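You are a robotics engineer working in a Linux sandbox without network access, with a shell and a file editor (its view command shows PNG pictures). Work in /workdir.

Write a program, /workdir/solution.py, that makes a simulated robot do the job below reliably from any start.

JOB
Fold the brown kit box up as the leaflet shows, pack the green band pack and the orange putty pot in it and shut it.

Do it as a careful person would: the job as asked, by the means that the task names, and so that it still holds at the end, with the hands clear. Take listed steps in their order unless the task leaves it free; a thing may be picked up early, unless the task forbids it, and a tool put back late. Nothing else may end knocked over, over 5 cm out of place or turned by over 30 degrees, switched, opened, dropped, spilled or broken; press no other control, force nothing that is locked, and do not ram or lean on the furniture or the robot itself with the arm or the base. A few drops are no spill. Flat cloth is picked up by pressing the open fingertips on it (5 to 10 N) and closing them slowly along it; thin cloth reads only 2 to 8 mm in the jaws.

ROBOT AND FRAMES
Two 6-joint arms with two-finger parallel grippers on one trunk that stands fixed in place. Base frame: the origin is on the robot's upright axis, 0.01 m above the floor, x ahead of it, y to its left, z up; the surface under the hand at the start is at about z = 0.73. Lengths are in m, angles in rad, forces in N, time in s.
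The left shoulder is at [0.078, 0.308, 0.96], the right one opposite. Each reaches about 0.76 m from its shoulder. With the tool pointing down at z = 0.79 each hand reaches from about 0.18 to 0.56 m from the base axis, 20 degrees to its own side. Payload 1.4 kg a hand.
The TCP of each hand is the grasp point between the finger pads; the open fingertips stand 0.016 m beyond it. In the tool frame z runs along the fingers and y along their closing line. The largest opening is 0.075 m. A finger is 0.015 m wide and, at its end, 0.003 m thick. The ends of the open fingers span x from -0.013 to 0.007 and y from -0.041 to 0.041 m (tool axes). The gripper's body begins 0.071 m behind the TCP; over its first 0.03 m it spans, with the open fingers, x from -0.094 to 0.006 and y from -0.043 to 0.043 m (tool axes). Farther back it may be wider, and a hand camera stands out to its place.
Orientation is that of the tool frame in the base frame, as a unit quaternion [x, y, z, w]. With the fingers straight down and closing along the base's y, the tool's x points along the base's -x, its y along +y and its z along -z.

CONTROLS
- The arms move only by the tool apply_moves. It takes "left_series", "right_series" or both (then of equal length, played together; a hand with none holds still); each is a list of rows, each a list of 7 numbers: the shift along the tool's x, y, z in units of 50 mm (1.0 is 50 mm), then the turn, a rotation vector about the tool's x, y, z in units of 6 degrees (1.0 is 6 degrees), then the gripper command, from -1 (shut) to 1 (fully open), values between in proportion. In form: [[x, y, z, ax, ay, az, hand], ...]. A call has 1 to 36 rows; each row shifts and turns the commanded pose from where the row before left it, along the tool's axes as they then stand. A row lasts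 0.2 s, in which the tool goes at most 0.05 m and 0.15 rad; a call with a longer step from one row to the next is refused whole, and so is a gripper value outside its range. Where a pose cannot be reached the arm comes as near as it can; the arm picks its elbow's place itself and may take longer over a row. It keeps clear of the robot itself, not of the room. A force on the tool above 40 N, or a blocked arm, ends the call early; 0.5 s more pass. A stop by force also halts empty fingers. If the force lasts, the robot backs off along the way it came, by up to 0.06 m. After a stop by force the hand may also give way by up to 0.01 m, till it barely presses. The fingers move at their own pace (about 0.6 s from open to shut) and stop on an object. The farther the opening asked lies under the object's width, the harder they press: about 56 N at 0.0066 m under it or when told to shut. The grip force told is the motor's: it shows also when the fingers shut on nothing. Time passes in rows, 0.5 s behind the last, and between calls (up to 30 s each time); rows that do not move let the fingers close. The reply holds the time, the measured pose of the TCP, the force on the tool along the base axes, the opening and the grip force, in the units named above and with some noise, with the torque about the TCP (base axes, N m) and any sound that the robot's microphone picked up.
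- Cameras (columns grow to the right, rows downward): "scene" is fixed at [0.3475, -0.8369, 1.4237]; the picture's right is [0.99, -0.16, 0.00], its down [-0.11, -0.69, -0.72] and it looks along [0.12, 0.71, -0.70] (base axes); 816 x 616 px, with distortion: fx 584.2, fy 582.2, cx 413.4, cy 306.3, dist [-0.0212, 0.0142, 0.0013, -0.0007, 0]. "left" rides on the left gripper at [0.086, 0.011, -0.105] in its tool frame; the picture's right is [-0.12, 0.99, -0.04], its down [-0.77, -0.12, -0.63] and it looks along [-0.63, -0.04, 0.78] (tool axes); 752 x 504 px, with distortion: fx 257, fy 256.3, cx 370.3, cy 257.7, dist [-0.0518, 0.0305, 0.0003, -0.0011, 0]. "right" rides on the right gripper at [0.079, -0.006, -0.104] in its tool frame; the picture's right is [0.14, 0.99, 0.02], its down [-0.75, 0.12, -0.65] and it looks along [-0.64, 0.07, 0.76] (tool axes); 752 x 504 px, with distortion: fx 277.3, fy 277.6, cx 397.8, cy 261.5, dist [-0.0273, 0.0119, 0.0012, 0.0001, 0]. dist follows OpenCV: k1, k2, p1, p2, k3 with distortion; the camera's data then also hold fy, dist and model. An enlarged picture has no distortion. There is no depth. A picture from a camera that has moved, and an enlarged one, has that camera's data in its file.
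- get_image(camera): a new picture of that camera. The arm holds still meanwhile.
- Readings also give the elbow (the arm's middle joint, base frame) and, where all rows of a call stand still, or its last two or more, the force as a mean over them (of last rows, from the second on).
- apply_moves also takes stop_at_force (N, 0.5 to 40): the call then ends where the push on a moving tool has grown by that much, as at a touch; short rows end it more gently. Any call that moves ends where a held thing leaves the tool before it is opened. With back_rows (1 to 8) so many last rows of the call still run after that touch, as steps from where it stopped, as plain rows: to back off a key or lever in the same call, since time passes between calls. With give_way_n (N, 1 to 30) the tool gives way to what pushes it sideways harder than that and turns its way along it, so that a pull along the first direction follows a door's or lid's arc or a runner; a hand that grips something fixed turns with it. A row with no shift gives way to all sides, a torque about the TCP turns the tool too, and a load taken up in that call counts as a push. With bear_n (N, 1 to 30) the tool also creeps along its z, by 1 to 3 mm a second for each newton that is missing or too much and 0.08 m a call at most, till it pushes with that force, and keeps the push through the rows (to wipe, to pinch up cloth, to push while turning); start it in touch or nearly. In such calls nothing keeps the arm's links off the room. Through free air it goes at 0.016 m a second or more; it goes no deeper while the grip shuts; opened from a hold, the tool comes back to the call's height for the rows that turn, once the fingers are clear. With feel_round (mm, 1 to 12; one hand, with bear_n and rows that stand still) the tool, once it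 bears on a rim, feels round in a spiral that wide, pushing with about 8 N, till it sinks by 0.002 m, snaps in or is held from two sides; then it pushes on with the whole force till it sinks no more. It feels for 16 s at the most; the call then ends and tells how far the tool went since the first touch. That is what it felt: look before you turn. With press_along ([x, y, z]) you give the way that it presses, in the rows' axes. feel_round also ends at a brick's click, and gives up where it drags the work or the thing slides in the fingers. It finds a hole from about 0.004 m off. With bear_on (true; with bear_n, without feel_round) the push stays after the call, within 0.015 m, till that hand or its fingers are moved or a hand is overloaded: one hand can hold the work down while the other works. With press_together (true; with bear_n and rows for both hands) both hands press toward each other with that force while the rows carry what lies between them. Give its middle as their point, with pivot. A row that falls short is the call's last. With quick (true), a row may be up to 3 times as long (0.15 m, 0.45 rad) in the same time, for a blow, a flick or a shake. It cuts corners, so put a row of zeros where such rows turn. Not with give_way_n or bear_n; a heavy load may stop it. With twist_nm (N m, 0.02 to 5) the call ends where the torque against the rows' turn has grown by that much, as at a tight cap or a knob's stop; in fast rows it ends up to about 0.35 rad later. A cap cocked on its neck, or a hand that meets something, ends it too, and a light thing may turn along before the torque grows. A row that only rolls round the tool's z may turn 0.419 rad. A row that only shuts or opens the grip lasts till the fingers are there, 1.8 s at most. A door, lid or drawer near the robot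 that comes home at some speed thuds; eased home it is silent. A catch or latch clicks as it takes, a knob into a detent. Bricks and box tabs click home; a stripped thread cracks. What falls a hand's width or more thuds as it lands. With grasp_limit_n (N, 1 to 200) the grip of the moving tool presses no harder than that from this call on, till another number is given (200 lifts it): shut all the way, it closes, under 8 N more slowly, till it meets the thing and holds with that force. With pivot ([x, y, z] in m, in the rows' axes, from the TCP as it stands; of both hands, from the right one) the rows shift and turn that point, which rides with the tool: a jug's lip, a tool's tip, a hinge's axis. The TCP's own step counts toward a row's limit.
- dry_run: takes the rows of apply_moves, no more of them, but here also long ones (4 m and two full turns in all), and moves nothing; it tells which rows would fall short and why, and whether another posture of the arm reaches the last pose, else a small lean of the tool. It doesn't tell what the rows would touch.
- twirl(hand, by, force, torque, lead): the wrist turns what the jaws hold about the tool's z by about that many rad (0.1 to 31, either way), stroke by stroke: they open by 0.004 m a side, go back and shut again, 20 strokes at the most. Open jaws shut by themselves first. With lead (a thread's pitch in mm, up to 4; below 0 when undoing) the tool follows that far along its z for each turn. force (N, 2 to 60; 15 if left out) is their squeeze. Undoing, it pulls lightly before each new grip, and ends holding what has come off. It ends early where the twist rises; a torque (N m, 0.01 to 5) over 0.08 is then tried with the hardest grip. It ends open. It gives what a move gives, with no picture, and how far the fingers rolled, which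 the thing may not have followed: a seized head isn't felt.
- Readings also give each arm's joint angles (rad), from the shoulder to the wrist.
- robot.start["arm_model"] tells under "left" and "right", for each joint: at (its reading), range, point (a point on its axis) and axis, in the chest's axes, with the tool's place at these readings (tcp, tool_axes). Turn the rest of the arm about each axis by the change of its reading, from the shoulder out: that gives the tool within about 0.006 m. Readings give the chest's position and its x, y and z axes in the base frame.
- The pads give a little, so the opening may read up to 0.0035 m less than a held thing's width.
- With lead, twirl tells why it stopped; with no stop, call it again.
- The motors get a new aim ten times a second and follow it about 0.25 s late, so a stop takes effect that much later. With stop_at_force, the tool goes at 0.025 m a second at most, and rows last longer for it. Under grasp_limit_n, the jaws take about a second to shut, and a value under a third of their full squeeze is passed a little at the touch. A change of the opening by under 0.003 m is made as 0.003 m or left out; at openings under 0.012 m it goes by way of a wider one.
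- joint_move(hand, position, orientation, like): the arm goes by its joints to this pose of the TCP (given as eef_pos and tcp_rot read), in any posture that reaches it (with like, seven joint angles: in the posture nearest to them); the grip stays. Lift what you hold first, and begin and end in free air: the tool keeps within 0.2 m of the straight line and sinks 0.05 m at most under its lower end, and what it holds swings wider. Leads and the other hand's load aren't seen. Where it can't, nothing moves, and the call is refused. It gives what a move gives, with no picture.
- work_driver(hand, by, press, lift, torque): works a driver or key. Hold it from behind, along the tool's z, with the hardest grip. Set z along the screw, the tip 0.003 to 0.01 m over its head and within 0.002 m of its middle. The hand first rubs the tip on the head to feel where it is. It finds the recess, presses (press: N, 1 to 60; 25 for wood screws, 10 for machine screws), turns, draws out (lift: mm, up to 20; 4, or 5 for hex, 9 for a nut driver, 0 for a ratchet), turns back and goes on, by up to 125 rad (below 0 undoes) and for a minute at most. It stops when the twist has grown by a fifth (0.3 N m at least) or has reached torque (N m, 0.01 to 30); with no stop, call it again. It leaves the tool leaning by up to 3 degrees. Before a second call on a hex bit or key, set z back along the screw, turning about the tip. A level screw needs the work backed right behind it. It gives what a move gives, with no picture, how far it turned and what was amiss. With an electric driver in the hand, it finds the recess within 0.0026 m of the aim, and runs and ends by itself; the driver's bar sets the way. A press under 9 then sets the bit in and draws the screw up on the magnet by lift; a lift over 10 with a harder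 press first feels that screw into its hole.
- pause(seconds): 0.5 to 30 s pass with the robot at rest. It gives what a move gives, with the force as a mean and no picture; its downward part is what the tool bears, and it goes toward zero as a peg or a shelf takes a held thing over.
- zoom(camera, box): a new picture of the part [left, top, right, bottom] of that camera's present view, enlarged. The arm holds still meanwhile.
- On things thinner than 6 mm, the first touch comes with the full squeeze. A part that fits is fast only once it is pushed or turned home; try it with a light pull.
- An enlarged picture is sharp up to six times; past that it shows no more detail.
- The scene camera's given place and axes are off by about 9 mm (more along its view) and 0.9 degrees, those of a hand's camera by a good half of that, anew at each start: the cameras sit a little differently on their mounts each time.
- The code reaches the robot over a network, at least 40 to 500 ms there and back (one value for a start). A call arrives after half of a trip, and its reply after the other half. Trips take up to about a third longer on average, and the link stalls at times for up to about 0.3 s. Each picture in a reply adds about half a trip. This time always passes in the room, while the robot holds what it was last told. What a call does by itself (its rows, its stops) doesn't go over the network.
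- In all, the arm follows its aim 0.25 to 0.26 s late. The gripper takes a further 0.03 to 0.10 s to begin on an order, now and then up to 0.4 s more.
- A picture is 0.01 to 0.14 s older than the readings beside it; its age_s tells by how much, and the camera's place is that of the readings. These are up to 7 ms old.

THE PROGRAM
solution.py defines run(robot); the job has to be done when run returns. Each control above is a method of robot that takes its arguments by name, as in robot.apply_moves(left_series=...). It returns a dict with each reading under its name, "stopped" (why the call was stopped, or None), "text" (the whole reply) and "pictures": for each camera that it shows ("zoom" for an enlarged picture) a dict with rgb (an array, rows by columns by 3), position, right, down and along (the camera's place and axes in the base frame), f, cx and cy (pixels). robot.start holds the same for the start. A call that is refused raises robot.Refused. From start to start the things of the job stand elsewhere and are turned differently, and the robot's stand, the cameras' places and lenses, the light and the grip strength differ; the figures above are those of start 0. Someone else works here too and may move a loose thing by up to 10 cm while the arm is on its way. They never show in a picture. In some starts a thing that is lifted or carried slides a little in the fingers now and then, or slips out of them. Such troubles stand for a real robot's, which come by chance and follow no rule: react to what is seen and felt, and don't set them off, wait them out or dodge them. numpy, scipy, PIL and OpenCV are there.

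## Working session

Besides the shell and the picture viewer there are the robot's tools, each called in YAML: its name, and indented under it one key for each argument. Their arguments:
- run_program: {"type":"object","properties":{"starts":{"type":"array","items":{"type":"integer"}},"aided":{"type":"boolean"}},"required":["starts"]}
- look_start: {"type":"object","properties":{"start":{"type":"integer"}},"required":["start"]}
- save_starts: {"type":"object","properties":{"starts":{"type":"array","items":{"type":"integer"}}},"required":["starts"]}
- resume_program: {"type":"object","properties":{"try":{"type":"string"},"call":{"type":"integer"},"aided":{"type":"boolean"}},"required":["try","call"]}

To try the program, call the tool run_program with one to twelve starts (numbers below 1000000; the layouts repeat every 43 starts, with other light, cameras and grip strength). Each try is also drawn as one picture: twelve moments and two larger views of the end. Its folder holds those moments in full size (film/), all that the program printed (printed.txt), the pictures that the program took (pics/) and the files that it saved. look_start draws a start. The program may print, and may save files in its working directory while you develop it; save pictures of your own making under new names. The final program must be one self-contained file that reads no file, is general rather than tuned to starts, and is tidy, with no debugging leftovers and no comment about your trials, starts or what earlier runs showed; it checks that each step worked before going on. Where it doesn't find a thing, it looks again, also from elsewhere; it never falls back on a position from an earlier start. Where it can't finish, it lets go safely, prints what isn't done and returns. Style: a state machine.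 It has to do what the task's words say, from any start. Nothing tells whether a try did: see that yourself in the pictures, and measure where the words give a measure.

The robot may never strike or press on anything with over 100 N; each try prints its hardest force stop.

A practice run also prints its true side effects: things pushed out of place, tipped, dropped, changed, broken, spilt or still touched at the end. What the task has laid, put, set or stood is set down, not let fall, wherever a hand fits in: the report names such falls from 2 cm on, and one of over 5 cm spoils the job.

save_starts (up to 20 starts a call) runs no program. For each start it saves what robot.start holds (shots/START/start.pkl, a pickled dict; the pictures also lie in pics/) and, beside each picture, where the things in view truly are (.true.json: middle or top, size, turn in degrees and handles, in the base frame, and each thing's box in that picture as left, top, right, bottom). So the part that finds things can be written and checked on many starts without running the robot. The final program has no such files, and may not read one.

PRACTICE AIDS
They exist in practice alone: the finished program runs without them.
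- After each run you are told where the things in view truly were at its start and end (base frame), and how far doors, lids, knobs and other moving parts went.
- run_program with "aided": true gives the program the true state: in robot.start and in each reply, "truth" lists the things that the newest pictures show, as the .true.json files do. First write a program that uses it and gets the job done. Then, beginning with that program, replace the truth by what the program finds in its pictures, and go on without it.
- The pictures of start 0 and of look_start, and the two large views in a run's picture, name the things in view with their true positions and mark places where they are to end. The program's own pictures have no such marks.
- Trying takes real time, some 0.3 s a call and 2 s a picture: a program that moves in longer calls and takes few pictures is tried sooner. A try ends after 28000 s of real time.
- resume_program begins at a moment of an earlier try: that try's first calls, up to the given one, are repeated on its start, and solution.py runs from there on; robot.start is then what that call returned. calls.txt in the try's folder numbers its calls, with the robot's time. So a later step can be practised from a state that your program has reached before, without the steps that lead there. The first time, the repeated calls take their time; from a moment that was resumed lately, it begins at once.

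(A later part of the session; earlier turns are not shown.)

run_program:
  starts: [1,2,4,6,7,8,10,12,15,17,18,19]
  aided: true

```text
start 1: the program ran to its end; ended at 2100 s after 812 calls; force stops 0; side effects: kit band was dropped, not set down; green band pack was let fall 15 cm into its place; picture: runs/089_start1/film.png
truly, at the start (base frame, m): brown kit box middle [0.369, -0.184, 0.747], turned 178.0 degrees; green band pack middle [0.562, 0.032, 0.764], turned 136.0 degrees; brown kit box inside top [0.369, -0.186, 0.749], turned 178.0 degrees; orange putty pot middle [0.577, -0.098, 0.767], turned 116.0 degrees; blue plug middle [0.243, 0.411, 0.762], turned 87.0 degrees; red plug middle [0.241, 0.38, 0.762], turned -91.0 degrees; black plug middle [0.24, 0.349, 0.762], turned 87.0 degrees; yellow plug middle [0.239, 0.318, 0.762], turned 87.0 degrees; brown kit box back wall middle [0.365, -0.292, 0.747], turned to 0.1 degrees (shut 90.0, open 0.0); brown kit box right side middle [0.251, -0.179, 0.747], turned to 0.0 degrees (shut 90.0, open 0.0); brown kit box right back ear middle [0.247, -0.287, 0.747], turned to 0.0 degrees (shut 90.0, open 0.0); green plug middle [0.238, 0.288, 0.762], turned 87.0 degrees; brown kit box front wall middle [0.373, -0.076, 0.747], turned to -0.0 degrees (shut 90.0, open 0.0); blue lead middle [0.471, 0.402, 0.758]; suction unit middle [0.333, 0.195, 0.804], turned 178.0 degrees; red lead middle [0.47, 0.371, 0.758]
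truly, at the end (base frame, m): brown kit box middle [0.387, -0.091, 0.747], turned -177.0 degrees; blue plug middle [0.243, 0.411, 0.762], turned 87.0 degrees; red plug middle [0.241, 0.38, 0.762], turned -91.0 degrees; blue shorts middle [0.373, -0.581, 0.776], its own corners (two of the hem, then the upper outer ends) [[0.329, -0.548, 0.747], [0.294, -0.704, 0.747], [0.388, -0.726, 0.75], [0.463, -0.598, 0.748]], the middle of its top edge [0.357, -0.664, 0.747], 20% lying open; black plug middle [0.24, 0.349, 0.762], turned 87.0 degrees; yellow plug middle [0.239, 0.318, 0.762], turned 87.0 degrees; blue lead middle [0.471, 0.402, 0.758]; red lead middle [0.47, 0.371, 0.758]; black lead middle [0.469, 0.339, 0.758]; suction unit middle [0.333, 0.195, 0.804], turned 178.0 degrees; yellow lead middle [0.468, 0.309, 0.758]; green lead middle [0.466, 0.278, 0.758]; electrotherapy board middle [0.466, 0.28, 0.75], turned 178.0 degrees; brown kit box right back ear middle [0.329, -0.172, 0.773], turned to 89.5 degrees (shut 90.0, open 0.0); brown kit box back wall middle [0.391, -0.173, 0.774], turned to 87.4 degrees (shut 90.0, open 0.0); brown kit box right lid wing middle [0.302, -0.098, 0.784], turned to 94.7 degrees (shut 90.0, open 0.0)
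truly, parts that move: brown kit box back wall turns from 90 (shut) to 0 (open) degrees: 0.1 at the start, -2 to 90.5 on the way, 87.4 at the end; brown kit box right side turns from 90 (shut) to 0 (open) degrees: 0 at the start, 0 to 140.5 on the way, 90.1 at the end; brown kit box right back ear turns from 90 (shut) to 0 (open) degrees: 0 at the start, -12.1 to 153.3 on the way, 89.5 at the end; brown kit box front wall turns from 90 (shut) to 0 (open) degrees: -0 at the start, -0 to 92.9 on the way, 89.5 at the end; brown kit box left side turns from 90 (shut) to 0 (open) degrees: 0 at the start, 0 to 144.5 on the way, 89 at the end; brown kit box right front ear turns from 90 (shut) to 0 (open) degrees: -0 at the start, -12.2 to 133.7 on the way, 89.6 at the end; brown kit box lid turns from 90 (shut) to 0 (open) degrees: 0.5 at the start, -4.1 to 89.7 on the way, 89.7 at the end; brown kit box left back ear turns from 90 (shut) to 0 (open) degrees: 0 at the start, -23 to 160.5 on the way, 95.7 at the end

start 2: the program ran to its end; ended at 1424 s after 728 calls; force stops 0; side effects: none; picture: runs/089_start2/film.png
truly, at the start (base frame, m): brown kit box middle [0.436, -0.22, 0.733], turned -158.0 degrees; green band pack middle [0.61, 0.029, 0.751], turned -65.0 degrees; brown kit box inside top [0.436, -0.222, 0.735], turned -158.0 degrees; orange putty pot middle [0.621, -0.087, 0.754], turned -177.0 degrees; brown kit box right side middle [0.326, -0.264, 0.733], turned to 0.0 degrees (shut 90.0, open 0.0); blue lead middle [0.455, 0.391, 0.745]; brown kit box right back ear middle [0.366, -0.364, 0.734], turned to 0.3 degrees (shut 90.0, open 0.0); red lead middle [0.457, 0.36, 0.745]; brown kit box back wall middle [0.476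, -0.321, 0.734], turned to 0.3 degrees (shut 90.0, open 0.0); black lead middle [0.459, 0.328, 0.745]; blue plug middle [0.227, 0.376, 0.749], turned 93.0 degrees; brown kit box right front ear middle [0.286, -0.164, 0.733], turned to 0.3 degrees (shut 90.0, open 0.0); yellow lead middle [0.461, 0.298, 0.745]; brown kit box front wall middle [0.396, -0.12, 0.733], turned to 0.1 degrees (shut 90.0, open 0.0); red plug middle [0.229, 0.345, 0.749], turned -85.0 degrees; black plug middle [0.231, 0.314, 0.749], turned 93.0 degrees
truly, at the end (base frame, m): brown kit box middle [0.396, -0.1, 0.733], turned -177.0 degrees; blue plug middle [0.227, 0.376, 0.749], turned 93.0 degrees; red plug middle [0.229, 0.345, 0.749], turned -85.0 degrees; blue shorts middle [0.414, -0.586, 0.761], its own corners (two of the hem, then the upper outer ends) [[0.363, -0.571, 0.733], [0.399, -0.728, 0.733], [0.496, -0.711, 0.737], [0.507, -0.564, 0.735]], the middle of its top edge [0.443, -0.67, 0.733], 20% lying open; blue lead middle [0.455, 0.391, 0.745]; red lead middle [0.457, 0.36, 0.745]; black lead middle [0.459, 0.328, 0.745]; yellow lead middle [0.461, 0.298, 0.745]; brown kit box right back ear middle [0.337, -0.182, 0.76], turned to 89.5 degrees (shut 90.0, open 0.0); suction unit middle [0.339, 0.171, 0.79], turned -176.0 degrees; brown kit box back wall middle [0.4, -0.183, 0.76], turned to 87.8 degrees (shut 90.0, open 0.0); green lead middle [0.463, 0.267, 0.745]; electrotherapy board middle [0.463, 0.269, 0.737], turned -176.0 degrees; brown kit box right lid wing middle [0.31, -0.109, 0.762], turned to 92.5 degrees (shut 90.0, open 0.0); brown kit box right side middle [0.304, -0.105, 0.76], turned to 89.7 degrees (shut 90.0, open 0.0); brown kit box lid middle [0.396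, -0.108, 0.783], turned to 94.7 degrees (shut 90.0, open 0.0)
truly, parts that move: brown kit box right side turns from 90 (shut) to 0 (open) degrees: 0 at the start, 0 to 146.9 on the way, 89.7 at the end; brown kit box right back ear turns from 90 (shut) to 0 (open) degrees: 0.3 at the start, -27.9 to 162.3 on the way, 89.5 at the end; brown kit box back wall turns from 90 (shut) to 0 (open) degrees: 0.3 at the start, -2.8 to 90.6 on the way, 87.8 at the end; brown kit box right front ear turns from 90 (shut) to 0 (open) degrees: 0.3 at the start, -27.9 to 138.7 on the way, 89.6 at the end; brown kit box front wall turns from 90 (shut) to 0 (open) degrees: 0.1 at the start, -0 to 91.9 on the way, 89.6 at the end; brown kit box wall top turns from 90 (shut) to 0 (open) degrees: 0 at the start, -0.2 to 87.5 on the way, 79.6 at the end; brown kit box right lid wing turns from 90 (shut) to 0 (open) degrees: 0 at the start, 0 to 159.9 on the way, 92.5 at the end; brown kit box lid turns from 90 (shut) to 0 (open) degrees: 0.9 at the start, -0.3 to 94.7 on the way, 94.7 at the end

start 4: the program ran to its end; ended at 1569 s after 744 calls; force stops 0; side effects: none; picture: runs/089_start4/film.png
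truly, at the start (base frame, m): brown kit box middle [0.43, -0.198, 0.734], turned -163.0 degrees; green band pack middle [0.607, 0.01, 0.751], turned -83.0 degrees; brown kit box inside top [0.43, -0.2, 0.735], turned -163.0 degrees; orange putty pot middle [0.64, -0.081, 0.754], turned -60.0 degrees; blue plug middle [0.235, 0.346, 0.749], turned 92.0 degrees; brown kit box right side middle [0.317, -0.234, 0.734], turned to 0.0 degrees (shut 90.0, open 0.0); red plug middle [0.237, 0.315, 0.749], turned -86.0 degrees; brown kit box right front ear middle [0.285, -0.131, 0.734], turned to -0.0 degrees (shut 90.0, open 0.0); black plug middle [0.238, 0.284, 0.749], turned 92.0 degrees; brown kit box right back ear middle [0.35, -0.336, 0.734], turned to 0.0 degrees (shut 90.0, open 0.0); brown kit box front wall middle [0.397, -0.095, 0.734], turned to -0.0 degrees (shut 90.0, open 0.0); yellow plug middle [0.24, 0.253, 0.749], turned 92.0 degrees; brown kit box wall top middle [0.388, -0.067, 0.734], turned to -0.0 degrees (shut 90.0, open 0.0); brown kit box back wall middle [0.462, -0.302, 0.734], turned to -0.0 degrees (shut 90.0, open 0.0); blue lead middle [0.463, 0.359, 0.745]; green plug middle [0.242, 0.222, 0.749], turned 93.0 degrees
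truly, at the end (base frame, m): brown kit box inside top [0.383, -0.152, 0.735], turned -178.0 degrees; brown kit box right back ear middle [0.325, -0.231, 0.76], turned to 89.5 degrees (shut 90.0, open 0.0); blue lead middle [0.463, 0.359, 0.745]; blue shorts middle [0.436, -0.661, 0.765], its own corners (two of the hem, then the upper outer ends) [[0.384, -0.655, 0.734], [0.397, -0.774, 0.734], [0.506, -0.781, 0.737], [0.523, -0.63, 0.735]], the middle of its top edge [0.458, -0.738, 0.734], 19% lying open; brown kit box back wall middle [0.387, -0.233, 0.761], turned to 87.7 degrees (shut 90.0, open 0.0); red lead middle [0.465, 0.328, 0.745]; brown kit box right lid wing middle [0.297, -0.158, 0.765], turned to 92.2 degrees (shut 90.0, open 0.0); brown kit box right side middle [0.292, -0.154, 0.761], turned to 90.0 degrees (shut 90.0, open 0.0); brown kit box lid middle [0.384, -0.157, 0.785], turned to 93.5 degrees (shut 90.0, open 0.0); suction unit middle [0.346, 0.14, 0.791], turned -177.0 degrees; electrotherapy board middle [0.47, 0.237, 0.737], turned -177.0 degrees; brown kit box left lid wing middle [0.47, -0.151, 0.765], turned to 92.4 degrees (shut 90.0, open 0.0)
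truly, parts that move: brown kit box right side turns from 90 (shut) to 0 (open) degrees: 0 at the start, 0 to 146.2 on the way, 90 at the end; brown kit box right front ear turns from 90 (shut) to 0 (open) degrees: -0 at the start, -27.8 to 131.8 on the way, 89.6 at the end; brown kit box right back ear turns from 90 (shut) to 0 (open) degrees: 0 at the start, -27.7 to 153.7 on the way, 89.5 at the end; brown kit box front wall turns from 90 (shut) to 0 (open) degrees: -0 at the start, -1.6 to 93 on the way, 89.6 at the end; brown kit box wall top turns from 90 (shut) to 0 (open) degrees: -0 at the start, -0.3 to 81.4 on the way, 78.9 at the end; brown kit box back wall turns from 90 (shut) to 0 (open) degrees: -0 at the start, -1.4 to 90.5 on the way, 87.7 at the end; brown kit box inner wall turns from 90 (shut) to 0 (open) degrees: -0 at the start, -0 to 122.6 on the way, 100.2 at the end; brown kit box left side turns from 90 (shut) to 0 (open) degrees: 0 at the start, 0 to 142.5 on the way, 89.5 at the end

start 6: the program ran to its end; ended at 1625 s after 773 calls; force stops 0; side effects: none; picture: runs/089_start6/film.png
truly, at the start (base frame, m): brown kit box middle [0.45, -0.13, 0.744], turned 175.0 degrees; green band pack middle [0.682, 0.009, 0.761], turned 100.0 degrees; brown kit box inside top [0.45, -0.132, 0.745], turned 175.0 degrees; orange putty pot middle [0.656, -0.105, 0.764], turned -60.0 degrees; suction unit middle [0.395, 0.186, 0.801], turned -178.0 degrees; brown kit box right back ear middle [0.324, -0.228, 0.744], turned to 0.0 degrees (shut 90.0, open 0.0); brown kit box right lid wing middle [0.326, -0.335, 0.744], turned to 0.0 degrees (shut 90.0, open 0.0); brown kit box right side middle [0.332, -0.121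, 0.744], turned to 0.0 degrees (shut 90.0, open 0.0); brown kit box right front ear middle [0.341, -0.013, 0.744], turned to -0.0 degrees (shut 90.0, open 0.0); brown kit box back wall middle [0.442, -0.238, 0.744], turned to -0.0 degrees (shut 90.0, open 0.0); green plug middle [0.293, 0.27, 0.759], turned 92.0 degrees; brown kit box lid middle [0.434, -0.34, 0.744], turned to 0.0 degrees (shut 90.0, open 0.0); brown kit box inner wall middle [0.463, 0.037, 0.744], turned to -0.0 degrees (shut 90.0, open 0.0); brown kit box wall top middle [0.461, 0.008, 0.744], turned to -0.0 degrees (shut 90.0, open 0.0); yellow plug middle [0.291, 0.301, 0.759], turned 91.0 degrees; brown kit box front wall middle [0.459, -0.022, 0.744], turned to -0.0 degrees (shut 90.0, open 0.0)
truly, at the end (base frame, m): brown kit box middle [0.393, -0.117, 0.744], turned -178.0 degrees; blue plug middle [0.287, 0.394, 0.759], turned 91.0 degrees; red plug middle [0.289, 0.363, 0.759], turned -86.0 degrees; black plug middle [0.29, 0.332, 0.759], turned 92.0 degrees; blue shorts middle [0.473, -0.616, 0.775], its own corners (two of the hem, then the upper outer ends) [[0.422, -0.61, 0.743], [0.434, -0.728, 0.744], [0.543, -0.737, 0.747], [0.562, -0.586, 0.745]], the middle of its top edge [0.495, -0.694, 0.744], 19% lying open; blue lead middle [0.516, 0.404, 0.755]; red lead middle [0.517, 0.372, 0.755]; suction unit middle [0.395, 0.186, 0.801], turned -178.0 degrees; black lead middle [0.519, 0.341, 0.755]; brown kit box back wall middle [0.396, -0.2, 0.77], turned to 87.7 degrees (shut 90.0, open 0.0); electrotherapy board middle [0.521, 0.282, 0.747], turned -178.0 degrees; brown kit box left back ear middle [0.458, -0.193, 0.77], turned to 89.5 degrees (shut 90.0, open 0.0); brown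 kit box right lid wing middle [0.307, -0.125, 0.774], turned to 92.6 degrees (shut 90.0, open 0.0); brown kit box right side middle [0.301, -0.121, 0.77], turned to 90.0 degrees (shut 90.0, open 0.0); brown kit box lid middle [0.393, -0.124, 0.794], turned to 94.1 degrees (shut 90.0, open 0.0)
truly, parts that move: brown kit box right back ear turns from 90 (shut) to 0 (open) degrees: 0 at the start, -27.7 to 158.4 on the way, 89.5 at the end; brown kit box right lid wing turns from 90 (shut) to 0 (open) degrees: 0 at the start, 0 to 159.5 on the way, 92.6 at the end; brown kit box right side turns from 90 (shut) to 0 (open) degrees: 0 at the start, 0 to 146.2 on the way, 90 at the end; brown kit box right front ear turns from 90 (shut) to 0 (open) degrees: -0 at the start, -27.8 to 128.1 on the way, 89.6 at the end; brown kit box back wall turns from 90 (shut) to 0 (open) degrees: -0 at the start, -1.1 to 90.6 on the way, 87.7 at the end; brown kit box lid turns from 90 (shut) to 0 (open) degrees: 0 at the start, -0.2 to 94.1 on the way, 94.1 at the end; brown kit box inner wall turns from 90 (shut) to 0 (open) degrees: -0 at the start, -0 to 119.3 on the way, 101.8 at the end; brown kit box wall top turns from 90 (shut) to 0 (open) degrees: -0 at the start, -0 to 81.6 on the way, 77.2 at the end

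start 7: the program ran to its end; ended at 2247 s after 891 calls; force stops 0; side effects: none; picture: runs/089_start7/film.png
truly, at the start (base frame, m): brown kit box middle [0.295, -0.149, 0.733], turned 176.0 degrees; green band pack middle [0.514, 0.027, 0.751], turned 102.0 degrees; brown kit box inside top [0.295, -0.15, 0.735], turned 176.0 degrees; orange putty pot middle [0.531, -0.071, 0.754], turned 116.0 degrees; red plug middle [0.212, 0.418, 0.749], turned -95.0 degrees; black plug middle [0.208, 0.387, 0.749], turned 83.0 degrees; blue plug middle [0.215, 0.449, 0.749], turned 83.0 degrees; brown kit box back wall middle [0.288, -0.257, 0.733], turned to 0.0 degrees (shut 90.0, open 0.0); yellow plug middle [0.205, 0.357, 0.749], turned 83.0 degrees; brown kit box lid middle [0.281, -0.359, 0.734], turned to 0.5 degrees (shut 90.0, open 0.0); suction unit middle [0.29, 0.227, 0.79], turned 174.0 degrees; green plug middle [0.202, 0.326, 0.749], turned 83.0 degrees; brown kit box left back ear middle [0.405, -0.264, 0.733], turned to -0.0 degrees (shut 90.0, open 0.0); brown kit box left lid wing middle [0.388, -0.37, 0.734], turned to -0.0 degrees (shut 90.0, open 0.0); red lead middle [0.439, 0.393, 0.745]; black lead middle [0.436, 0.362, 0.745]
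truly, at the end (base frame, m): brown kit box middle [0.355, -0.06, 0.733], turned -177.0 degrees; blue shorts middle [0.283, -0.554, 0.763], its own corners (two of the hem, then the upper outer ends) [[0.243, -0.516, 0.733], [0.19, -0.667, 0.733], [0.281, -0.698, 0.737], [0.371, -0.581, 0.735]], the middle of its top edge [0.258, -0.633, 0.733], 20% lying open; blue lead middle [0.442, 0.424, 0.745]; red lead middle [0.439, 0.393, 0.745]; black lead middle [0.436, 0.362, 0.745]; suction unit middle [0.29, 0.227, 0.79], turned 174.0 degrees; yellow lead middle [0.433, 0.332, 0.745]; electrotherapy board middle [0.429, 0.302, 0.737], turned 174.0 degrees; brown kit box right back ear middle [0.297, -0.142, 0.76], turned to 90.3 degrees (shut 90.0, open 0.0); brown kit box back wall middle [0.359, -0.143, 0.76], turned to 87.8 degrees (shut 90.0, open 0.0); muscle stimulator middle [0.548, 0.199, 0.79], turned 174.0 degrees
truly, parts that move: brown kit box back wall turns from 90 (shut) to 0 (open) degrees: 0 at the start, -3 to 90.5 on the way, 87.8 at the end; brown kit box lid turns from 90 (shut) to 0 (open) degrees: 0.5 at the start, -3.6 to 93.9 on the way, 93.9 at the end; brown kit box left back ear turns from 90 (shut) to 0 (open) degrees: -0 at the start, -11 to 160.4 on the way, 93.5 at the end; brown kit box left lid wing turns from 90 (shut) to 0 (open) degrees: -0 at the start, -0 to 156.3 on the way, 93.2 at the end; brown kit box right lid wing turns from 90 (shut) to 0 (open) degrees: -0 at the start, -0 to 163.7 on the way, 95.3 at the end; brown kit box lid flap turns from 90 (shut) to 0 (open) degrees: 0.1 at the start, -1.4 to 113.9 on the way, 85.9 at the end; brown kit box left side turns from 90 (shut) to 0 (open) degrees: -0 at the start,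 -0 to 140 on the way, 90.1 at the end; brown kit box right side turns from 90 (shut) to 0 (open) degrees: 0 at the start, 0 to 147.3 on the way, 89.6 at the end

start 8: the program ran to its end; ended at 2646 s after 876 calls; force stops 0; side effects: none; picture: runs/089_start8/film.png
truly, at the start (base frame, m): brown kit box middle [0.279, -0.178, 0.744], turned 166.0 degrees; green band pack middle [0.519, -0.016, 0.761], turned 83.0 degrees; brown kit box inside top [0.279, -0.18, 0.745], turned 166.0 degrees; orange putty pot middle [0.52, -0.129, 0.764], turned -70.0 degrees; blue plug middle [0.22, 0.37, 0.759], turned 82.0 degrees; red plug middle [0.216, 0.339, 0.759], turned -95.0 degrees; black plug middle [0.213, 0.309, 0.759], turned 83.0 degrees; yellow plug middle [0.209, 0.278, 0.759], turned 82.0 degrees; blue lead middle [0.447, 0.344, 0.755]; red lead middle [0.443, 0.313, 0.755]; green plug middle [0.206, 0.247, 0.759], turned 83.0 degrees; black lead middle [0.44, 0.282, 0.755]; yellow lead middle [0.437, 0.252, 0.755]; brown kit box back wall middle [0.253, -0.283, 0.744], turned to -0.0 degrees (shut 90.0, open 0.0); suction unit middle [0.294, 0.148, 0.801], turned 173.0 degrees; green lead middle [0.433, 0.221, 0.755]
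truly, at the end (base frame, m): brown kit box middle [0.362, -0.103, 0.744], turned -178.0 degrees; green band pack middle [0.521, -0.015, 0.761], turned 85.0 degrees; brown kit box inside top [0.362, -0.105, 0.745], turned -178.0 degrees; orange putty pot middle [0.318, -0.112, 0.758], turned -29.0 degrees; brown kit box lid flap middle [0.37, -0.282, 0.931], turned to 68.2 degrees (shut 90.0, open 0.0); brown kit box right lid wing middle [0.283, -0.248, 0.86], turned to 95.8 degrees (shut 90.0, open 0.0); blue plug middle [0.22, 0.37, 0.759], turned 82.0 degrees; brown kit box lid middle [0.369, -0.26, 0.847], turned to 19.5 degrees (shut 90.0, open 0.0); blue shorts middle [0.245, -0.656, 0.775], its own corners (two of the hem, then the upper outer ends) [[0.195, -0.642, 0.744], [0.188, -0.761, 0.744], [0.294, -0.786, 0.747], [0.337, -0.641, 0.746]], the middle of its top edge [0.254, -0.736, 0.744], 19% lying open; blue lead middle [0.447, 0.344, 0.755]; brown kit box left lid wing middle [0.454, -0.24, 0.86], turned to 91.2 degrees (shut 90.0, open 0.0); brown kit box right back ear middle [0.303, -0.184, 0.77], turned to 90.2 degrees (shut 90.0, open 0.0); brown kit box back wall middle [0.366, -0.204, 0.762], turned to 42.2 degrees (shut 90.0, open 0.0); suction unit middle [0.294, 0.148, 0.801], turned 173.0 degrees; electrotherapy board middle [0.433, 0.223, 0.747], turned 173.0 degrees; brown kit box left back ear middle [0.428, -0.18, 0.771], turned to 86.8 degrees (shut 90.0, open 0.0)
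truly, parts that move: brown kit box back wall turns from 90 (shut) to 0 (open) degrees: -0 at the start, -1.2 to 90.5 on the way, 42.2 at the end; brown kit box left back ear turns from 90 (shut) to 0 (open) degrees: 0 at the start, -14.9 to 148.3 on the way, 86.8 at the end; brown kit box lid turns from 90 (shut) to 0 (open) degrees: 0 at the start, -0.3 to 40 on the way, 19.5 at the end; brown kit box left side turns from 90 (shut) to 0 (open) degrees: 0 at the start, 0 to 141.8 on the way, 88.7 at the end; brown kit box left lid wing turns from 90 (shut) to 0 (open) degrees: 0 at the start, 0 to 155.6 on the way, 91.2 at the end; brown kit box right side turns from 90 (shut) to 0 (open) degrees: 0 at the start, 0 to 143.6 on the way, 90.7 at the end; brown kit box front wall turns from 90 (shut) to 0 (open) degrees: -0 at the start, -0.1 to 91.3 on the way, 89.6 at the end; brown kit box wall top turns from 90 (shut) to 0 (open) degrees: -0 at the start, -0.3 to 84.5 on the way, 79.1 at the end
Not done: packing the band pack and the putty pot, and all that follows it (the green band pack is no longer where it was).

start 10: the program ran to its end; ended at 2867 s after 1127 calls; force stops 0; side effects: none; picture: runs/089_start10/film.png
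truly, at the start (base frame, m): brown kit box middle [0.431, -0.194, 0.745], turned 175.0 degrees; green band pack middle [0.686, -0.003, 0.762], turned -87.0 degrees; brown kit box inside top [0.431, -0.195, 0.746], turned 175.0 degrees; orange putty pot middle [0.675, -0.12, 0.765], turned -61.0 degrees; blue plug middle [0.317, 0.375, 0.76], turned 91.0 degrees; red plug middle [0.318, 0.344, 0.76], turned -87.0 degrees; black plug middle [0.319, 0.313, 0.76], turned 91.0 degrees; yellow plug middle [0.32, 0.282, 0.76], turned 91.0 degrees; green plug middle [0.321, 0.252, 0.76], turned 92.0 degrees; brown kit box right side middle [0.313, -0.182, 0.745], turned to 0.0 degrees (shut 90.0, open 0.0); brown kit box right back ear middle [0.303, -0.29, 0.745], turned to 0.0 degrees (shut 90.0, open 0.0); brown kit box back wall middle [0.421, -0.301, 0.745], turned to -0.0 degrees (shut 90.0, open 0.0); brown kit box right front ear middle [0.324, -0.075, 0.745], turned to -0.0 degrees (shut 90.0, open 0.0); brown kit box right lid wing middle [0.304, -0.397, 0.745], turned to 0.0 degrees (shut 90.0, open 0.0); brown kit box front wall middle [0.441, -0.086, 0.745], turned to -0.0 degrees (shut 90.0, open 0.0); brown kit box lid middle [0.411, -0.404, 0.745], turned to 0.0 degrees (shut 90.0, open 0.0)
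truly, at the end (base frame, m): brown kit box middle [0.405, -0.184, 0.745], turned -150.0 degrees; green band pack middle [0.686, -0.003, 0.762], turned -87.0 degrees; brown kit box inside top [0.406, -0.186, 0.746], turned -150.0 degrees; orange putty pot middle [0.429, -0.176, 0.758], turned -68.0 degrees; brown kit box right lid wing middle [0.407, -0.36, 0.855], turned to 90.5 degrees (shut 90.0, open 0.0); brown kit box lid flap middle [0.505, -0.356, 0.92], turned to 70.4 degrees (shut 90.0, open 0.0); blue plug middle [0.317, 0.375, 0.76], turned 91.0 degrees; red plug middle [0.318, 0.344, 0.76], turned -87.0 degrees; brown kit box lid middle [0.489, -0.329, 0.84], turned to 16.3 degrees (shut 90.0, open 0.0); brown kit box right back ear middle [0.391, -0.284, 0.771], turned to 88.7 degrees (shut 90.0, open 0.0); brown kit box right side middle [0.326, -0.231, 0.771], turned to 89.9 degrees (shut 90.0, open 0.0); brown kit box back wall middle [0.457, -0.273, 0.761], turned to 38.3 degrees (shut 90.0, open 0.0); blue shorts middle [0.492, -0.636, 0.776], its own corners (two of the hem, then the upper outer ends) [[0.441, -0.629, 0.744], [0.451, -0.748, 0.744], [0.56, -0.758, 0.748], [0.581, -0.608, 0.746]], the middle of its top edge [0.513, -0.714, 0.744], 19% lying open; brown kit box left lid wing middle [0.554, -0.274, 0.854], turned to 99.2 degrees (shut 90.0, open 0.0); blue lead middle [0.545, 0.383, 0.756]; red lead middle [0.547, 0.352, 0.756]
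truly, parts that move: brown kit box right side turns from 90 (shut) to 0 (open) degrees: 0 at the start, 0 to 138.5 on the way, 89.9 at the end; brown kit box right back ear turns from 90 (shut) to 0 (open) degrees: 0 at the start, -8 to 152.4 on the way, 88.7 at the end; brown kit box back wall turns from 90 (shut) to 0 (open) degrees: -0 at the start, -2.3 to 90.5 on the way, 38.3 at the end; brown kit box right front ear turns from 90 (shut) to 0 (open) degrees: -0 at the start, -8 to 137.4 on the way, 89.6 at the end; brown kit box right lid wing turns from 90 (shut) to 0 (open) degrees: 0 at the start, 0 to 156.1 on the way, 90.5 at the end; brown kit box front wall turns from 90 (shut) to 0 (open) degrees: -0 at the start, -0.2 to 93.3 on the way, 89.5 at the end; brown kit box lid turns from 90 (shut) to 0 (open) degrees: 0 at the start, -0.2 to 38.4 on the way, 16.3 at the end; brown kit box wall top turns from 90 (shut) to 0 (open) degrees: -0 at the start, -0.2 to 97.4 on the way, 87.3 at the end
Not done: packing the band pack and the putty pot, and all that follows it (the green band pack is no longer where it was).

start 12: the program ran to its end; ended at 1900 s after 776 calls; force stops 0; side effects: none; picture: runs/089_start12/film.png
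truly, at the start (base frame, m): brown kit box middle [0.48, -0.078, 0.747], turned -152.0 degrees; green band pack middle [0.686, 0.11, 0.765], turned -92.0 degrees; brown kit box inside top [0.481, -0.08, 0.749], turned -152.0 degrees; orange putty pot middle [0.701, 0.01, 0.768], turned 167.0 degrees; blue plug middle [0.334, 0.462, 0.763], turned 92.0 degrees; red plug middle [0.335, 0.431, 0.763], turned -86.0 degrees; black plug middle [0.337, 0.4, 0.763], turned 92.0 degrees; yellow plug middle [0.339, 0.369, 0.763], turned 92.0 degrees; green plug middle [0.34, 0.338, 0.763], turned 93.0 degrees; suction unit middle [0.444, 0.255, 0.804], turned -177.0 degrees; blue shorts middle [0.53, -0.546, 0.779], its own corners (two of the hem, then the upper outer ends) [[0.479, -0.54, 0.747], [0.492, -0.659, 0.747], [0.6, -0.666, 0.751], [0.618, -0.516, 0.749]], the middle of its top edge [0.553, -0.624, 0.747], 19% lying open; brown kit box right lid wing middle [0.486, -0.318, 0.747], turned to 0.0 degrees (shut 90.0, open 0.0); brown kit box right back ear middle [0.427, -0.229, 0.747], turned to 0.0 degrees (shut 90.0, open 0.0); blue lead middle [0.562, 0.474, 0.759]; red lead middle [0.564, 0.443, 0.759]; black lead middle [0.566, 0.411, 0.759]
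truly, at the end (base frame, m): blue plug middle [0.334, 0.462, 0.763], turned 92.0 degrees; red plug middle [0.335, 0.431, 0.763], turned -86.0 degrees; black plug middle [0.337, 0.4, 0.763], turned 92.0 degrees; suction unit middle [0.444, 0.255, 0.804], turned -177.0 degrees; blue shorts middle [0.53, -0.546, 0.779], its own corners (two of the hem, then the upper outer ends) [[0.479, -0.54, 0.747], [0.492, -0.659, 0.747], [0.6, -0.666, 0.751], [0.618, -0.516, 0.749]], the middle of its top edge [0.553, -0.624, 0.747], 19% lying open; blue lead middle [0.562, 0.474, 0.759]; red lead middle [0.564, 0.443, 0.759]; black lead middle [0.566, 0.411, 0.759]; yellow lead middle [0.568, 0.381, 0.759]; electrotherapy board middle [0.569, 0.352, 0.751], turned -177.0 degrees; brown kit box right back ear middle [0.346, -0.125, 0.774], turned to 89.5 degrees (shut 90.0, open 0.0); brown kit box back wall middle [0.408, -0.125, 0.774], turned to 87.8 degrees (shut 90.0, open 0.0)
truly, parts that move: brown kit box right lid wing turns from 90 (shut) to 0 (open) degrees: 0 at the start, 0 to 164.5 on the way, 97.3 at the end; brown kit box right back ear turns from 90 (shut) to 0 (open) degrees: 0 at the start, -28.4 to 158.3 on the way, 89.5 at the end; brown kit box back wall turns from 90 (shut) to 0 (open) degrees: -0 at the start, -1.1 to 90.6 on the way, 87.8 at the end; brown kit box right side turns from 90 (shut) to 0 (open) degrees: 0 at the start, 0 to 147.2 on the way, 89.9 at the end; brown kit box front wall turns from 90 (shut) to 0 (open) degrees: -0 at the start, -0 to 91.9 on the way, 89.5 at the end; brown kit box left side turns from 90 (shut) to 0 (open) degrees: 0 at the start, 0 to 142.1 on the way, 89.7 at the end; brown kit box right front ear turns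 from 90 (shut) to 0 (open) degrees: -0 at the start, -28.4 to 136.7 on the way, 89.6 at the end; brown kit box wall top turns from 90 (shut) to 0 (open) degrees: -0 at the start, -0 to 88.5 on the way, 87 at the end

start 15: the program ran to its end; ended at 676 s after 197 calls; force stops 0; side effects: none; picture: runs/089_start15/film.png
truly, at the start (base frame, m): brown kit box middle [0.433, -0.085, 0.738], turned -160.0 degrees; green band pack middle [0.64, 0.066, 0.755], turned 105.0 degrees; brown kit box inside top [0.434, -0.086, 0.739], turned -160.0 degrees; orange putty pot middle [0.646, -0.069, 0.758], turned 53.0 degrees; brown kit box right side middle [0.322, -0.124, 0.738], turned to 0.0 degrees (shut 90.0, open 0.0); brown kit box inner wall middle [0.377, 0.073, 0.738], turned to -0.0 degrees (shut 90.0, open 0.0); brown kit box right back ear middle [0.358, -0.226, 0.738], turned to 0.0 degrees (shut 90.0, open 0.0); suction unit middle [0.404, 0.22, 0.795], turned -178.0 degrees; brown kit box wall top middle [0.387, 0.045, 0.738], turned to -0.0 degrees (shut 90.0, open 0.0); brown kit box front wall middle [0.397, 0.017, 0.738], turned to -0.0 degrees (shut 90.0, open 0.0); brown kit box right front ear middle [0.286, -0.023, 0.738], turned to -0.0 degrees (shut 90.0, open 0.0); brown kit box back wall middle [0.469, -0.187, 0.738], turned to -0.0 degrees (shut 90.0, open 0.0); brown kit box right lid wing middle [0.404, -0.323, 0.738], turned to 0.0 degrees (shut 90.0, open 0.0); brown kit box left front ear middle [0.508, 0.056, 0.738], turned to -0.0 degrees (shut 90.0, open 0.0); brown kit box lid middle [0.504, -0.284, 0.738], turned to 0.0 degrees (shut 90.0, open 0.0); green plug middle [0.302, 0.305, 0.753], turned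 92.0 degrees
truly, at the end (base frame, m): brown kit box middle [0.438, -0.079, 0.738], turned -161.0 degrees; green band pack middle [0.64, 0.066, 0.755], turned 105.0 degrees; brown kit box inside top [0.438, -0.081, 0.739], turned -161.0 degrees; orange putty pot middle [0.646, -0.069, 0.758], turned 53.0 degrees; blue shorts middle [0.472, -0.583, 0.769], its own corners (two of the hem, then the upper outer ends) [[0.421, -0.576, 0.738], [0.431, -0.695, 0.738], [0.54, -0.705, 0.741], [0.561, -0.555, 0.739]], the middle of its top edge [0.493, -0.661, 0.738], 19% lying open; brown kit box right lid wing middle [0.406, -0.317, 0.738], turned to 0.0 degrees (shut 90.0, open 0.0); suction unit middle [0.404, 0.22, 0.795], turned -178.0 degrees; brown kit box right back ear middle [0.361, -0.22, 0.738], turned to 0.0 degrees (shut 90.0, open 0.0); blue lead middle [0.527, 0.436, 0.749]; red lead middle [0.528, 0.405, 0.749]; brown kit box lid flap middle [0.538, -0.372, 0.738], turned to 0.0 degrees (shut 90.0, open 0.0); brown kit box lid middle [0.506, -0.279, 0.738], turned to -0.0 degrees (shut 90.0, open 0.0); electrotherapy board middle [0.531, 0.314, 0.741], turned -178.0 degrees; brown kit box right side middle [0.326, -0.118, 0.738], turned to 0.0 degrees (shut 90.0, open 0.0); brown kit box back wall middle [0.473, -0.182, 0.738], turned to 0.0 degrees (shut 90.0, open 0.0)
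truly, parts that move: brown kit box right side turns from 90 (shut) to 0 (open) degrees: 0 at the start, 0 to 0 on the way, 0 at the end; brown kit box inner wall turns from 90 (shut) to 0 (open) degrees: -0 at the start, -0 to -0 on the way, -0 at the end; brown kit box right back ear turns from 90 (shut) to 0 (open) degrees: 0 at the start, 0 to 0 on the way, 0 at the end; brown kit box wall top turns from 90 (shut) to 0 (open) degrees: -0 at the start, -0 to -0 on the way, -0 at the end; brown kit box front wall turns from 90 (shut) to 0 (open) degrees: -0 at the start, -0 to -0 on the way, 0 at the end; brown kit box right front ear turns from 90 (shut) to 0 (open) degrees: -0 at the start, -0 to -0 on the way, 0 at the end; brown kit box back wall turns from 90 (shut) to 0 (open) degrees: -0 at the start, -0 to -0 on the way, 0 at the end; brown kit box right lid wing turns from 90 (shut) to 0 (open) degrees: 0 at the start, 0 to 0 on the way, 0 at the end
Not done: folding the sides up, and all that follows it (the fingertips came down on something else).

start 17: the program ran to its end; ended at 1740 s after 905 calls; force stops 0; side effects: none; picture: runs/089_start17/film.png
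truly, at the start (base frame, m): brown kit box middle [0.291, -0.082, 0.745], turned 160.0 degrees; green band pack middle [0.578, 0.037, 0.762], turned -101.0 degrees; brown kit box inside top [0.291, -0.084, 0.746], turned 160.0 degrees; orange putty pot middle [0.548, -0.053, 0.765], turned 44.0 degrees; brown kit box left back ear middle [0.366, -0.223, 0.745], turned to 0.0 degrees (shut 90.0, open 0.0); brown kit box left lid wing middle [0.321, -0.32, 0.745], turned to 0.0 degrees (shut 90.0, open 0.0); brown kit box back wall middle [0.255, -0.184, 0.745], turned to -0.0 degrees (shut 90.0, open 0.0); brown kit box left side middle [0.403, -0.122, 0.745], turned to -0.0 degrees (shut 90.0, open 0.0); brown kit box lid middle [0.221, -0.281, 0.745], turned to -0.0 degrees (shut 90.0, open 0.0); brown kit box right front ear middle [0.216, 0.059, 0.745], turned to -0.0 degrees (shut 90.0, open 0.0); suction unit middle [0.326, 0.251, 0.802], turned 176.0 degrees; brown kit box inner wall middle [0.347, 0.076, 0.745], turned to -0.0 degrees (shut 90.0, open 0.0); brown kit box wall top middle [0.337, 0.048, 0.745], turned to -0.0 degrees (shut 90.0, open 0.0); brown kit box front wall middle [0.327, 0.02, 0.745], turned to -0.0 degrees (shut 90.0, open 0.0); brown kit box right side middle [0.18, -0.043, 0.745], turned to -0.0 degrees (shut 90.0, open 0.0); brown kit box lid flap middle [0.188, -0.374, 0.745], turned to 0.0 degrees (shut 90.0, open 0.0)
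truly, at the end (base frame, m): brown kit box middle [0.384, -0.03, 0.745], turned -177.0 degrees; blue shorts middle [0.319, -0.555, 0.776], its own corners (two of the hem, then the upper outer ends) [[0.269, -0.543, 0.744], [0.268, -0.663, 0.745], [0.375, -0.683, 0.748], [0.41, -0.535, 0.746]], the middle of its top edge [0.332, -0.635, 0.745], 19% lying open; suction unit middle [0.326, 0.251, 0.802], turned 176.0 degrees; electrotherapy board middle [0.461, 0.332, 0.748], turned 176.0 degrees; muscle stimulator middle [0.585, 0.234, 0.802], turned 176.0 degrees
truly, parts that move: brown kit box left back ear turns from 90 (shut) to 0 (open) degrees: 0 at the start, -1.1 to 160.9 on the way, 93.3 at the end; brown kit box left lid wing turns from 90 (shut) to 0 (open) degrees: 0 at the start, 0 to 164.7 on the way, 97.6 at the end; brown kit box back wall turns from 90 (shut) to 0 (open) degrees: -0 at the start, -1.5 to 90.6 on the way, 87.8 at the end; brown kit box left side turns from 90 (shut) to 0 (open) degrees: -0 at the start, -0 to 141.2 on the way, 89.6 at the end; brown kit box lid turns from 90 (shut) to 0 (open) degrees: -0 at the start, -0 to 94.3 on the way, 94.3 at the end; brown kit box right front ear turns from 90 (shut) to 0 (open) degrees: -0 at the start, -13.9 to 131.5 on the way, 89.6 at the end; brown kit box inner wall turns from 90 (shut) to 0 (open) degrees: -0 at the start, -0 to 121.1 on the way, 93.4 at the end; brown kit box wall top turns from 90 (shut) to 0 (open) degrees: -0 at the start, -0.3 to 89.2 on the way, 85.8 at the end

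start 18: the program ran to its end; ended at 792 s after 310 calls; force stops 0; side effects: none; picture: runs/089_start18/film.png
truly, at the start (base frame, m): brown kit box middle [0.348, -0.077, 0.748], turned 175.0 degrees; green band pack middle [0.558, 0.099, 0.766], turned -78.0 degrees; brown kit box inside top [0.348, -0.078, 0.75], turned 175.0 degrees; orange putty pot middle [0.54, -0.03, 0.769], turned 172.0 degrees; blue plug middle [0.227, 0.447, 0.764], turned 88.0 degrees; red plug middle [0.226, 0.416, 0.764], turned -90.0 degrees; black plug middle [0.225, 0.385, 0.764], turned 88.0 degrees; yellow plug middle [0.224, 0.354, 0.764], turned 88.0 degrees; green plug middle [0.223, 0.323, 0.764], turned 88.0 degrees; brown kit box back wall middle [0.338, -0.185, 0.748], turned to -0.0 degrees (shut 90.0, open 0.0); brown kit box right back ear middle [0.22, -0.173, 0.748], turned to 0.0 degrees (shut 90.0, open 0.0); brown kit box right side middle [0.23, -0.066, 0.748], turned to 0.0 degrees (shut 90.0, open 0.0); suction unit middle [0.32, 0.233, 0.805], turned 179.0 degrees; blue lead middle [0.455, 0.442, 0.76]; red lead middle [0.455, 0.41, 0.76]; brown kit box lid middle [0.328, -0.287, 0.748], turned to 0.0 degrees (shut 90.0, open 0.0)
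truly, at the end (base frame, m): brown kit box middle [0.335, -0.064, 0.748], turned 174.0 degrees; green band pack middle [0.558, 0.099, 0.766], turned -78.0 degrees; brown kit box inside top [0.335, -0.065, 0.75], turned 174.0 degrees; orange putty pot middle [0.54, -0.03, 0.769], turned 172.0 degrees; brown kit box lid flap middle [0.304, -0.372, 0.748], turned to 0.0 degrees (shut 90.0, open 0.0); blue shorts middle [0.344, -0.573, 0.78], its own corners (two of the hem, then the upper outer ends) [[0.293, -0.563, 0.748], [0.297, -0.682, 0.748], [0.405, -0.698, 0.752], [0.434, -0.549, 0.75]], the middle of its top edge [0.36, -0.652, 0.748], 19% lying open; blue lead middle [0.455, 0.442, 0.76]; red lead middle [0.455, 0.41, 0.76]; black lead middle [0.454, 0.379, 0.76]; suction unit middle [0.32, 0.233, 0.805], turned 179.0 degrees; brown kit box right lid wing middle [0.207, -0.266, 0.748], turned to 0.0 degrees (shut 90.0, open 0.0); yellow lead middle [0.453, 0.349, 0.76]; brown kit box lid middle [0.314, -0.274, 0.748], turned to 0.0 degrees (shut 90.0, open 0.0); green lead middle [0.452, 0.317, 0.76]; electrotherapy board middle [0.452, 0.319, 0.752], turned 179.0 degrees; brown kit box left lid wing middle [0.421, -0.288, 0.748], turned to 0.0 degrees (shut 90.0, open 0.0)
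truly, parts that move: brown kit box back wall turns from 90 (shut) to 0 (open) degrees: -0 at the start, -0 to -0 on the way, -0 at the end; brown kit box right back ear turns from 90 (shut) to 0 (open) degrees: 0 at the start, 0 to 0 on the way, 0 at the end; brown kit box right side turns from 90 (shut) to 0 (open) degrees: 0 at the start, 0 to 0 on the way, 0 at the end; brown kit box lid turns from 90 (shut) to 0 (open) degrees: 0 at the start, 0 to 0 on the way, 0 at the end; brown kit box right lid wing turns from 90 (shut) to 0 (open) degrees: 0 at the start, 0 to 0 on the way, 0 at the end; brown kit box left back ear turns from 90 (shut) to 0 (open) degrees: 0 at the start, 0 to 0 on the way, 0 at the end; brown kit box front wall turns from 90 (shut) to 0 (open) degrees: -0 at the start, -0 to -0 on the way, 0 at the end; brown kit box left side turns from 90 (shut) to 0 (open) degrees: 0 at the start, 0 to 0 on the way, 0 at the end
Not done: folding the sides up, and all that follows it (the fingertips met nothing).

start 19: the program ran to its end; ended at 1563 s after 806 calls; force stops 0; side effects: none; picture: runs/089_start19/film.png
truly, at the start (base frame, m): brown kit box middle [0.326, -0.054, 0.744], turned -175.0 degrees; green band pack middle [0.555, 0.123, 0.762], turned -98.0 degrees; brown kit box inside top [0.326, -0.055, 0.746], turned -175.0 degrees; orange putty pot middle [0.537, 0.02, 0.765], turned 139.0 degrees; suction unit middle [0.289, 0.276, 0.801], turned -175.0 degrees; brown kit box left lid wing middle [0.45, -0.259, 0.744], turned to 0.0 degrees (shut 90.0, open 0.0); brown kit box lid middle [0.343, -0.264, 0.744], turned to 0.0 degrees (shut 90.0, open 0.0); brown kit box inner wall middle [0.313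, 0.113, 0.744], turned to -0.0 degrees (shut 90.0, open 0.0); brown kit box lid flap middle [0.35, -0.362, 0.744], turned to 0.0 degrees (shut 90.0, open 0.0); brown kit box wall top middle [0.315, 0.084, 0.744], turned to -0.0 degrees (shut 90.0, open 0.0); brown kit box front wall middle [0.318, 0.054, 0.744], turned to -0.0 degrees (shut 90.0, open 0.0); brown kit box left front ear middle [0.435, 0.063, 0.744], turned to -0.0 degrees (shut 90.0, open 0.0); brown kit box back wall middle [0.335, -0.162, 0.744], turned to -0.0 degrees (shut 90.0, open 0.0); brown kit box left back ear middle [0.452, -0.152, 0.744], turned to 0.0 degrees (shut 90.0, open 0.0); brown kit box right lid wing middle [0.236, -0.276, 0.744], turned to 0.0 degrees (shut 90.0, open 0.0); muscle stimulator middle [0.548, 0.298, 0.801], turned -175.0 degrees
truly, at the end (base frame, m): brown kit box middle [0.394, -0.007, 0.744], turned -177.0 degrees; brown kit box inside top [0.394, -0.009, 0.746], turned -177.0 degrees; blue plug middle [0.172, 0.478, 0.76], turned 94.0 degrees; red plug middle [0.175, 0.447, 0.76], turned -84.0 degrees; blue shorts middle [0.403, -0.522, 0.776], its own corners (two of the hem, then the upper outer ends) [[0.351, -0.518, 0.744], [0.368, -0.636, 0.744], [0.477, -0.64, 0.748], [0.49, -0.489, 0.746]], the middle of its top edge [0.428, -0.599, 0.744], 19% lying open; black plug middle [0.177, 0.417, 0.76], turned 94.0 degrees; blue lead middle [0.399, 0.499, 0.756]; red lead middle [0.402, 0.467, 0.756]; yellow plug middle [0.18, 0.386, 0.76], turned 94.0 degrees; black lead middle [0.406, 0.436, 0.756]; suction unit middle [0.289, 0.276, 0.801], turned -175.0 degrees; yellow lead middle [0.408, 0.406, 0.756]; green plug middle [0.183, 0.355, 0.76], turned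 95.0 degrees; green lead middle [0.41, 0.375, 0.756]; electrotherapy board middle [0.41, 0.377, 0.748], turned -175.0 degrees; muscle stimulator middle [0.548, 0.298, 0.801], turned -175.0 degrees
truly, parts that move: brown kit box left lid wing turns from 90 (shut) to 0 (open) degrees: 0 at the start, 0 to 159.4 on the way, 94.1 at the end; brown kit box lid turns from 90 (shut) to 0 (open) degrees: 0 at the start, -0.2 to 94.7 on the way, 94.7 at the end; brown kit box inner wall turns from 90 (shut) to 0 (open) degrees: -0 at the start, -0 to 122.3 on the way, 102.7 at the end; brown kit box lid flap turns from 90 (shut) to 0 (open) degrees: 0 at the start, 0 to 120.5 on the way, 85.1 at the end; brown kit box wall top turns from 90 (shut) to 0 (open) degrees: -0 at the start, -0 to 79.9 on the way, 76.3 at the end; brown kit box front wall turns from 90 (shut) to 0 (open) degrees: -0 at the start, -0 to 94.5 on the way, 89.6 at the end; brown kit box left front ear turns from 90 (shut) to 0 (open) degrees: -0 at the start, -17.3 to 145.9 on the way, 89.6 at the end; brown kit box back wall turns from 90 (shut) to 0 (open) degrees: -0 at the start, -1.5 to 90.5 on the way, 87.8 at the end
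```

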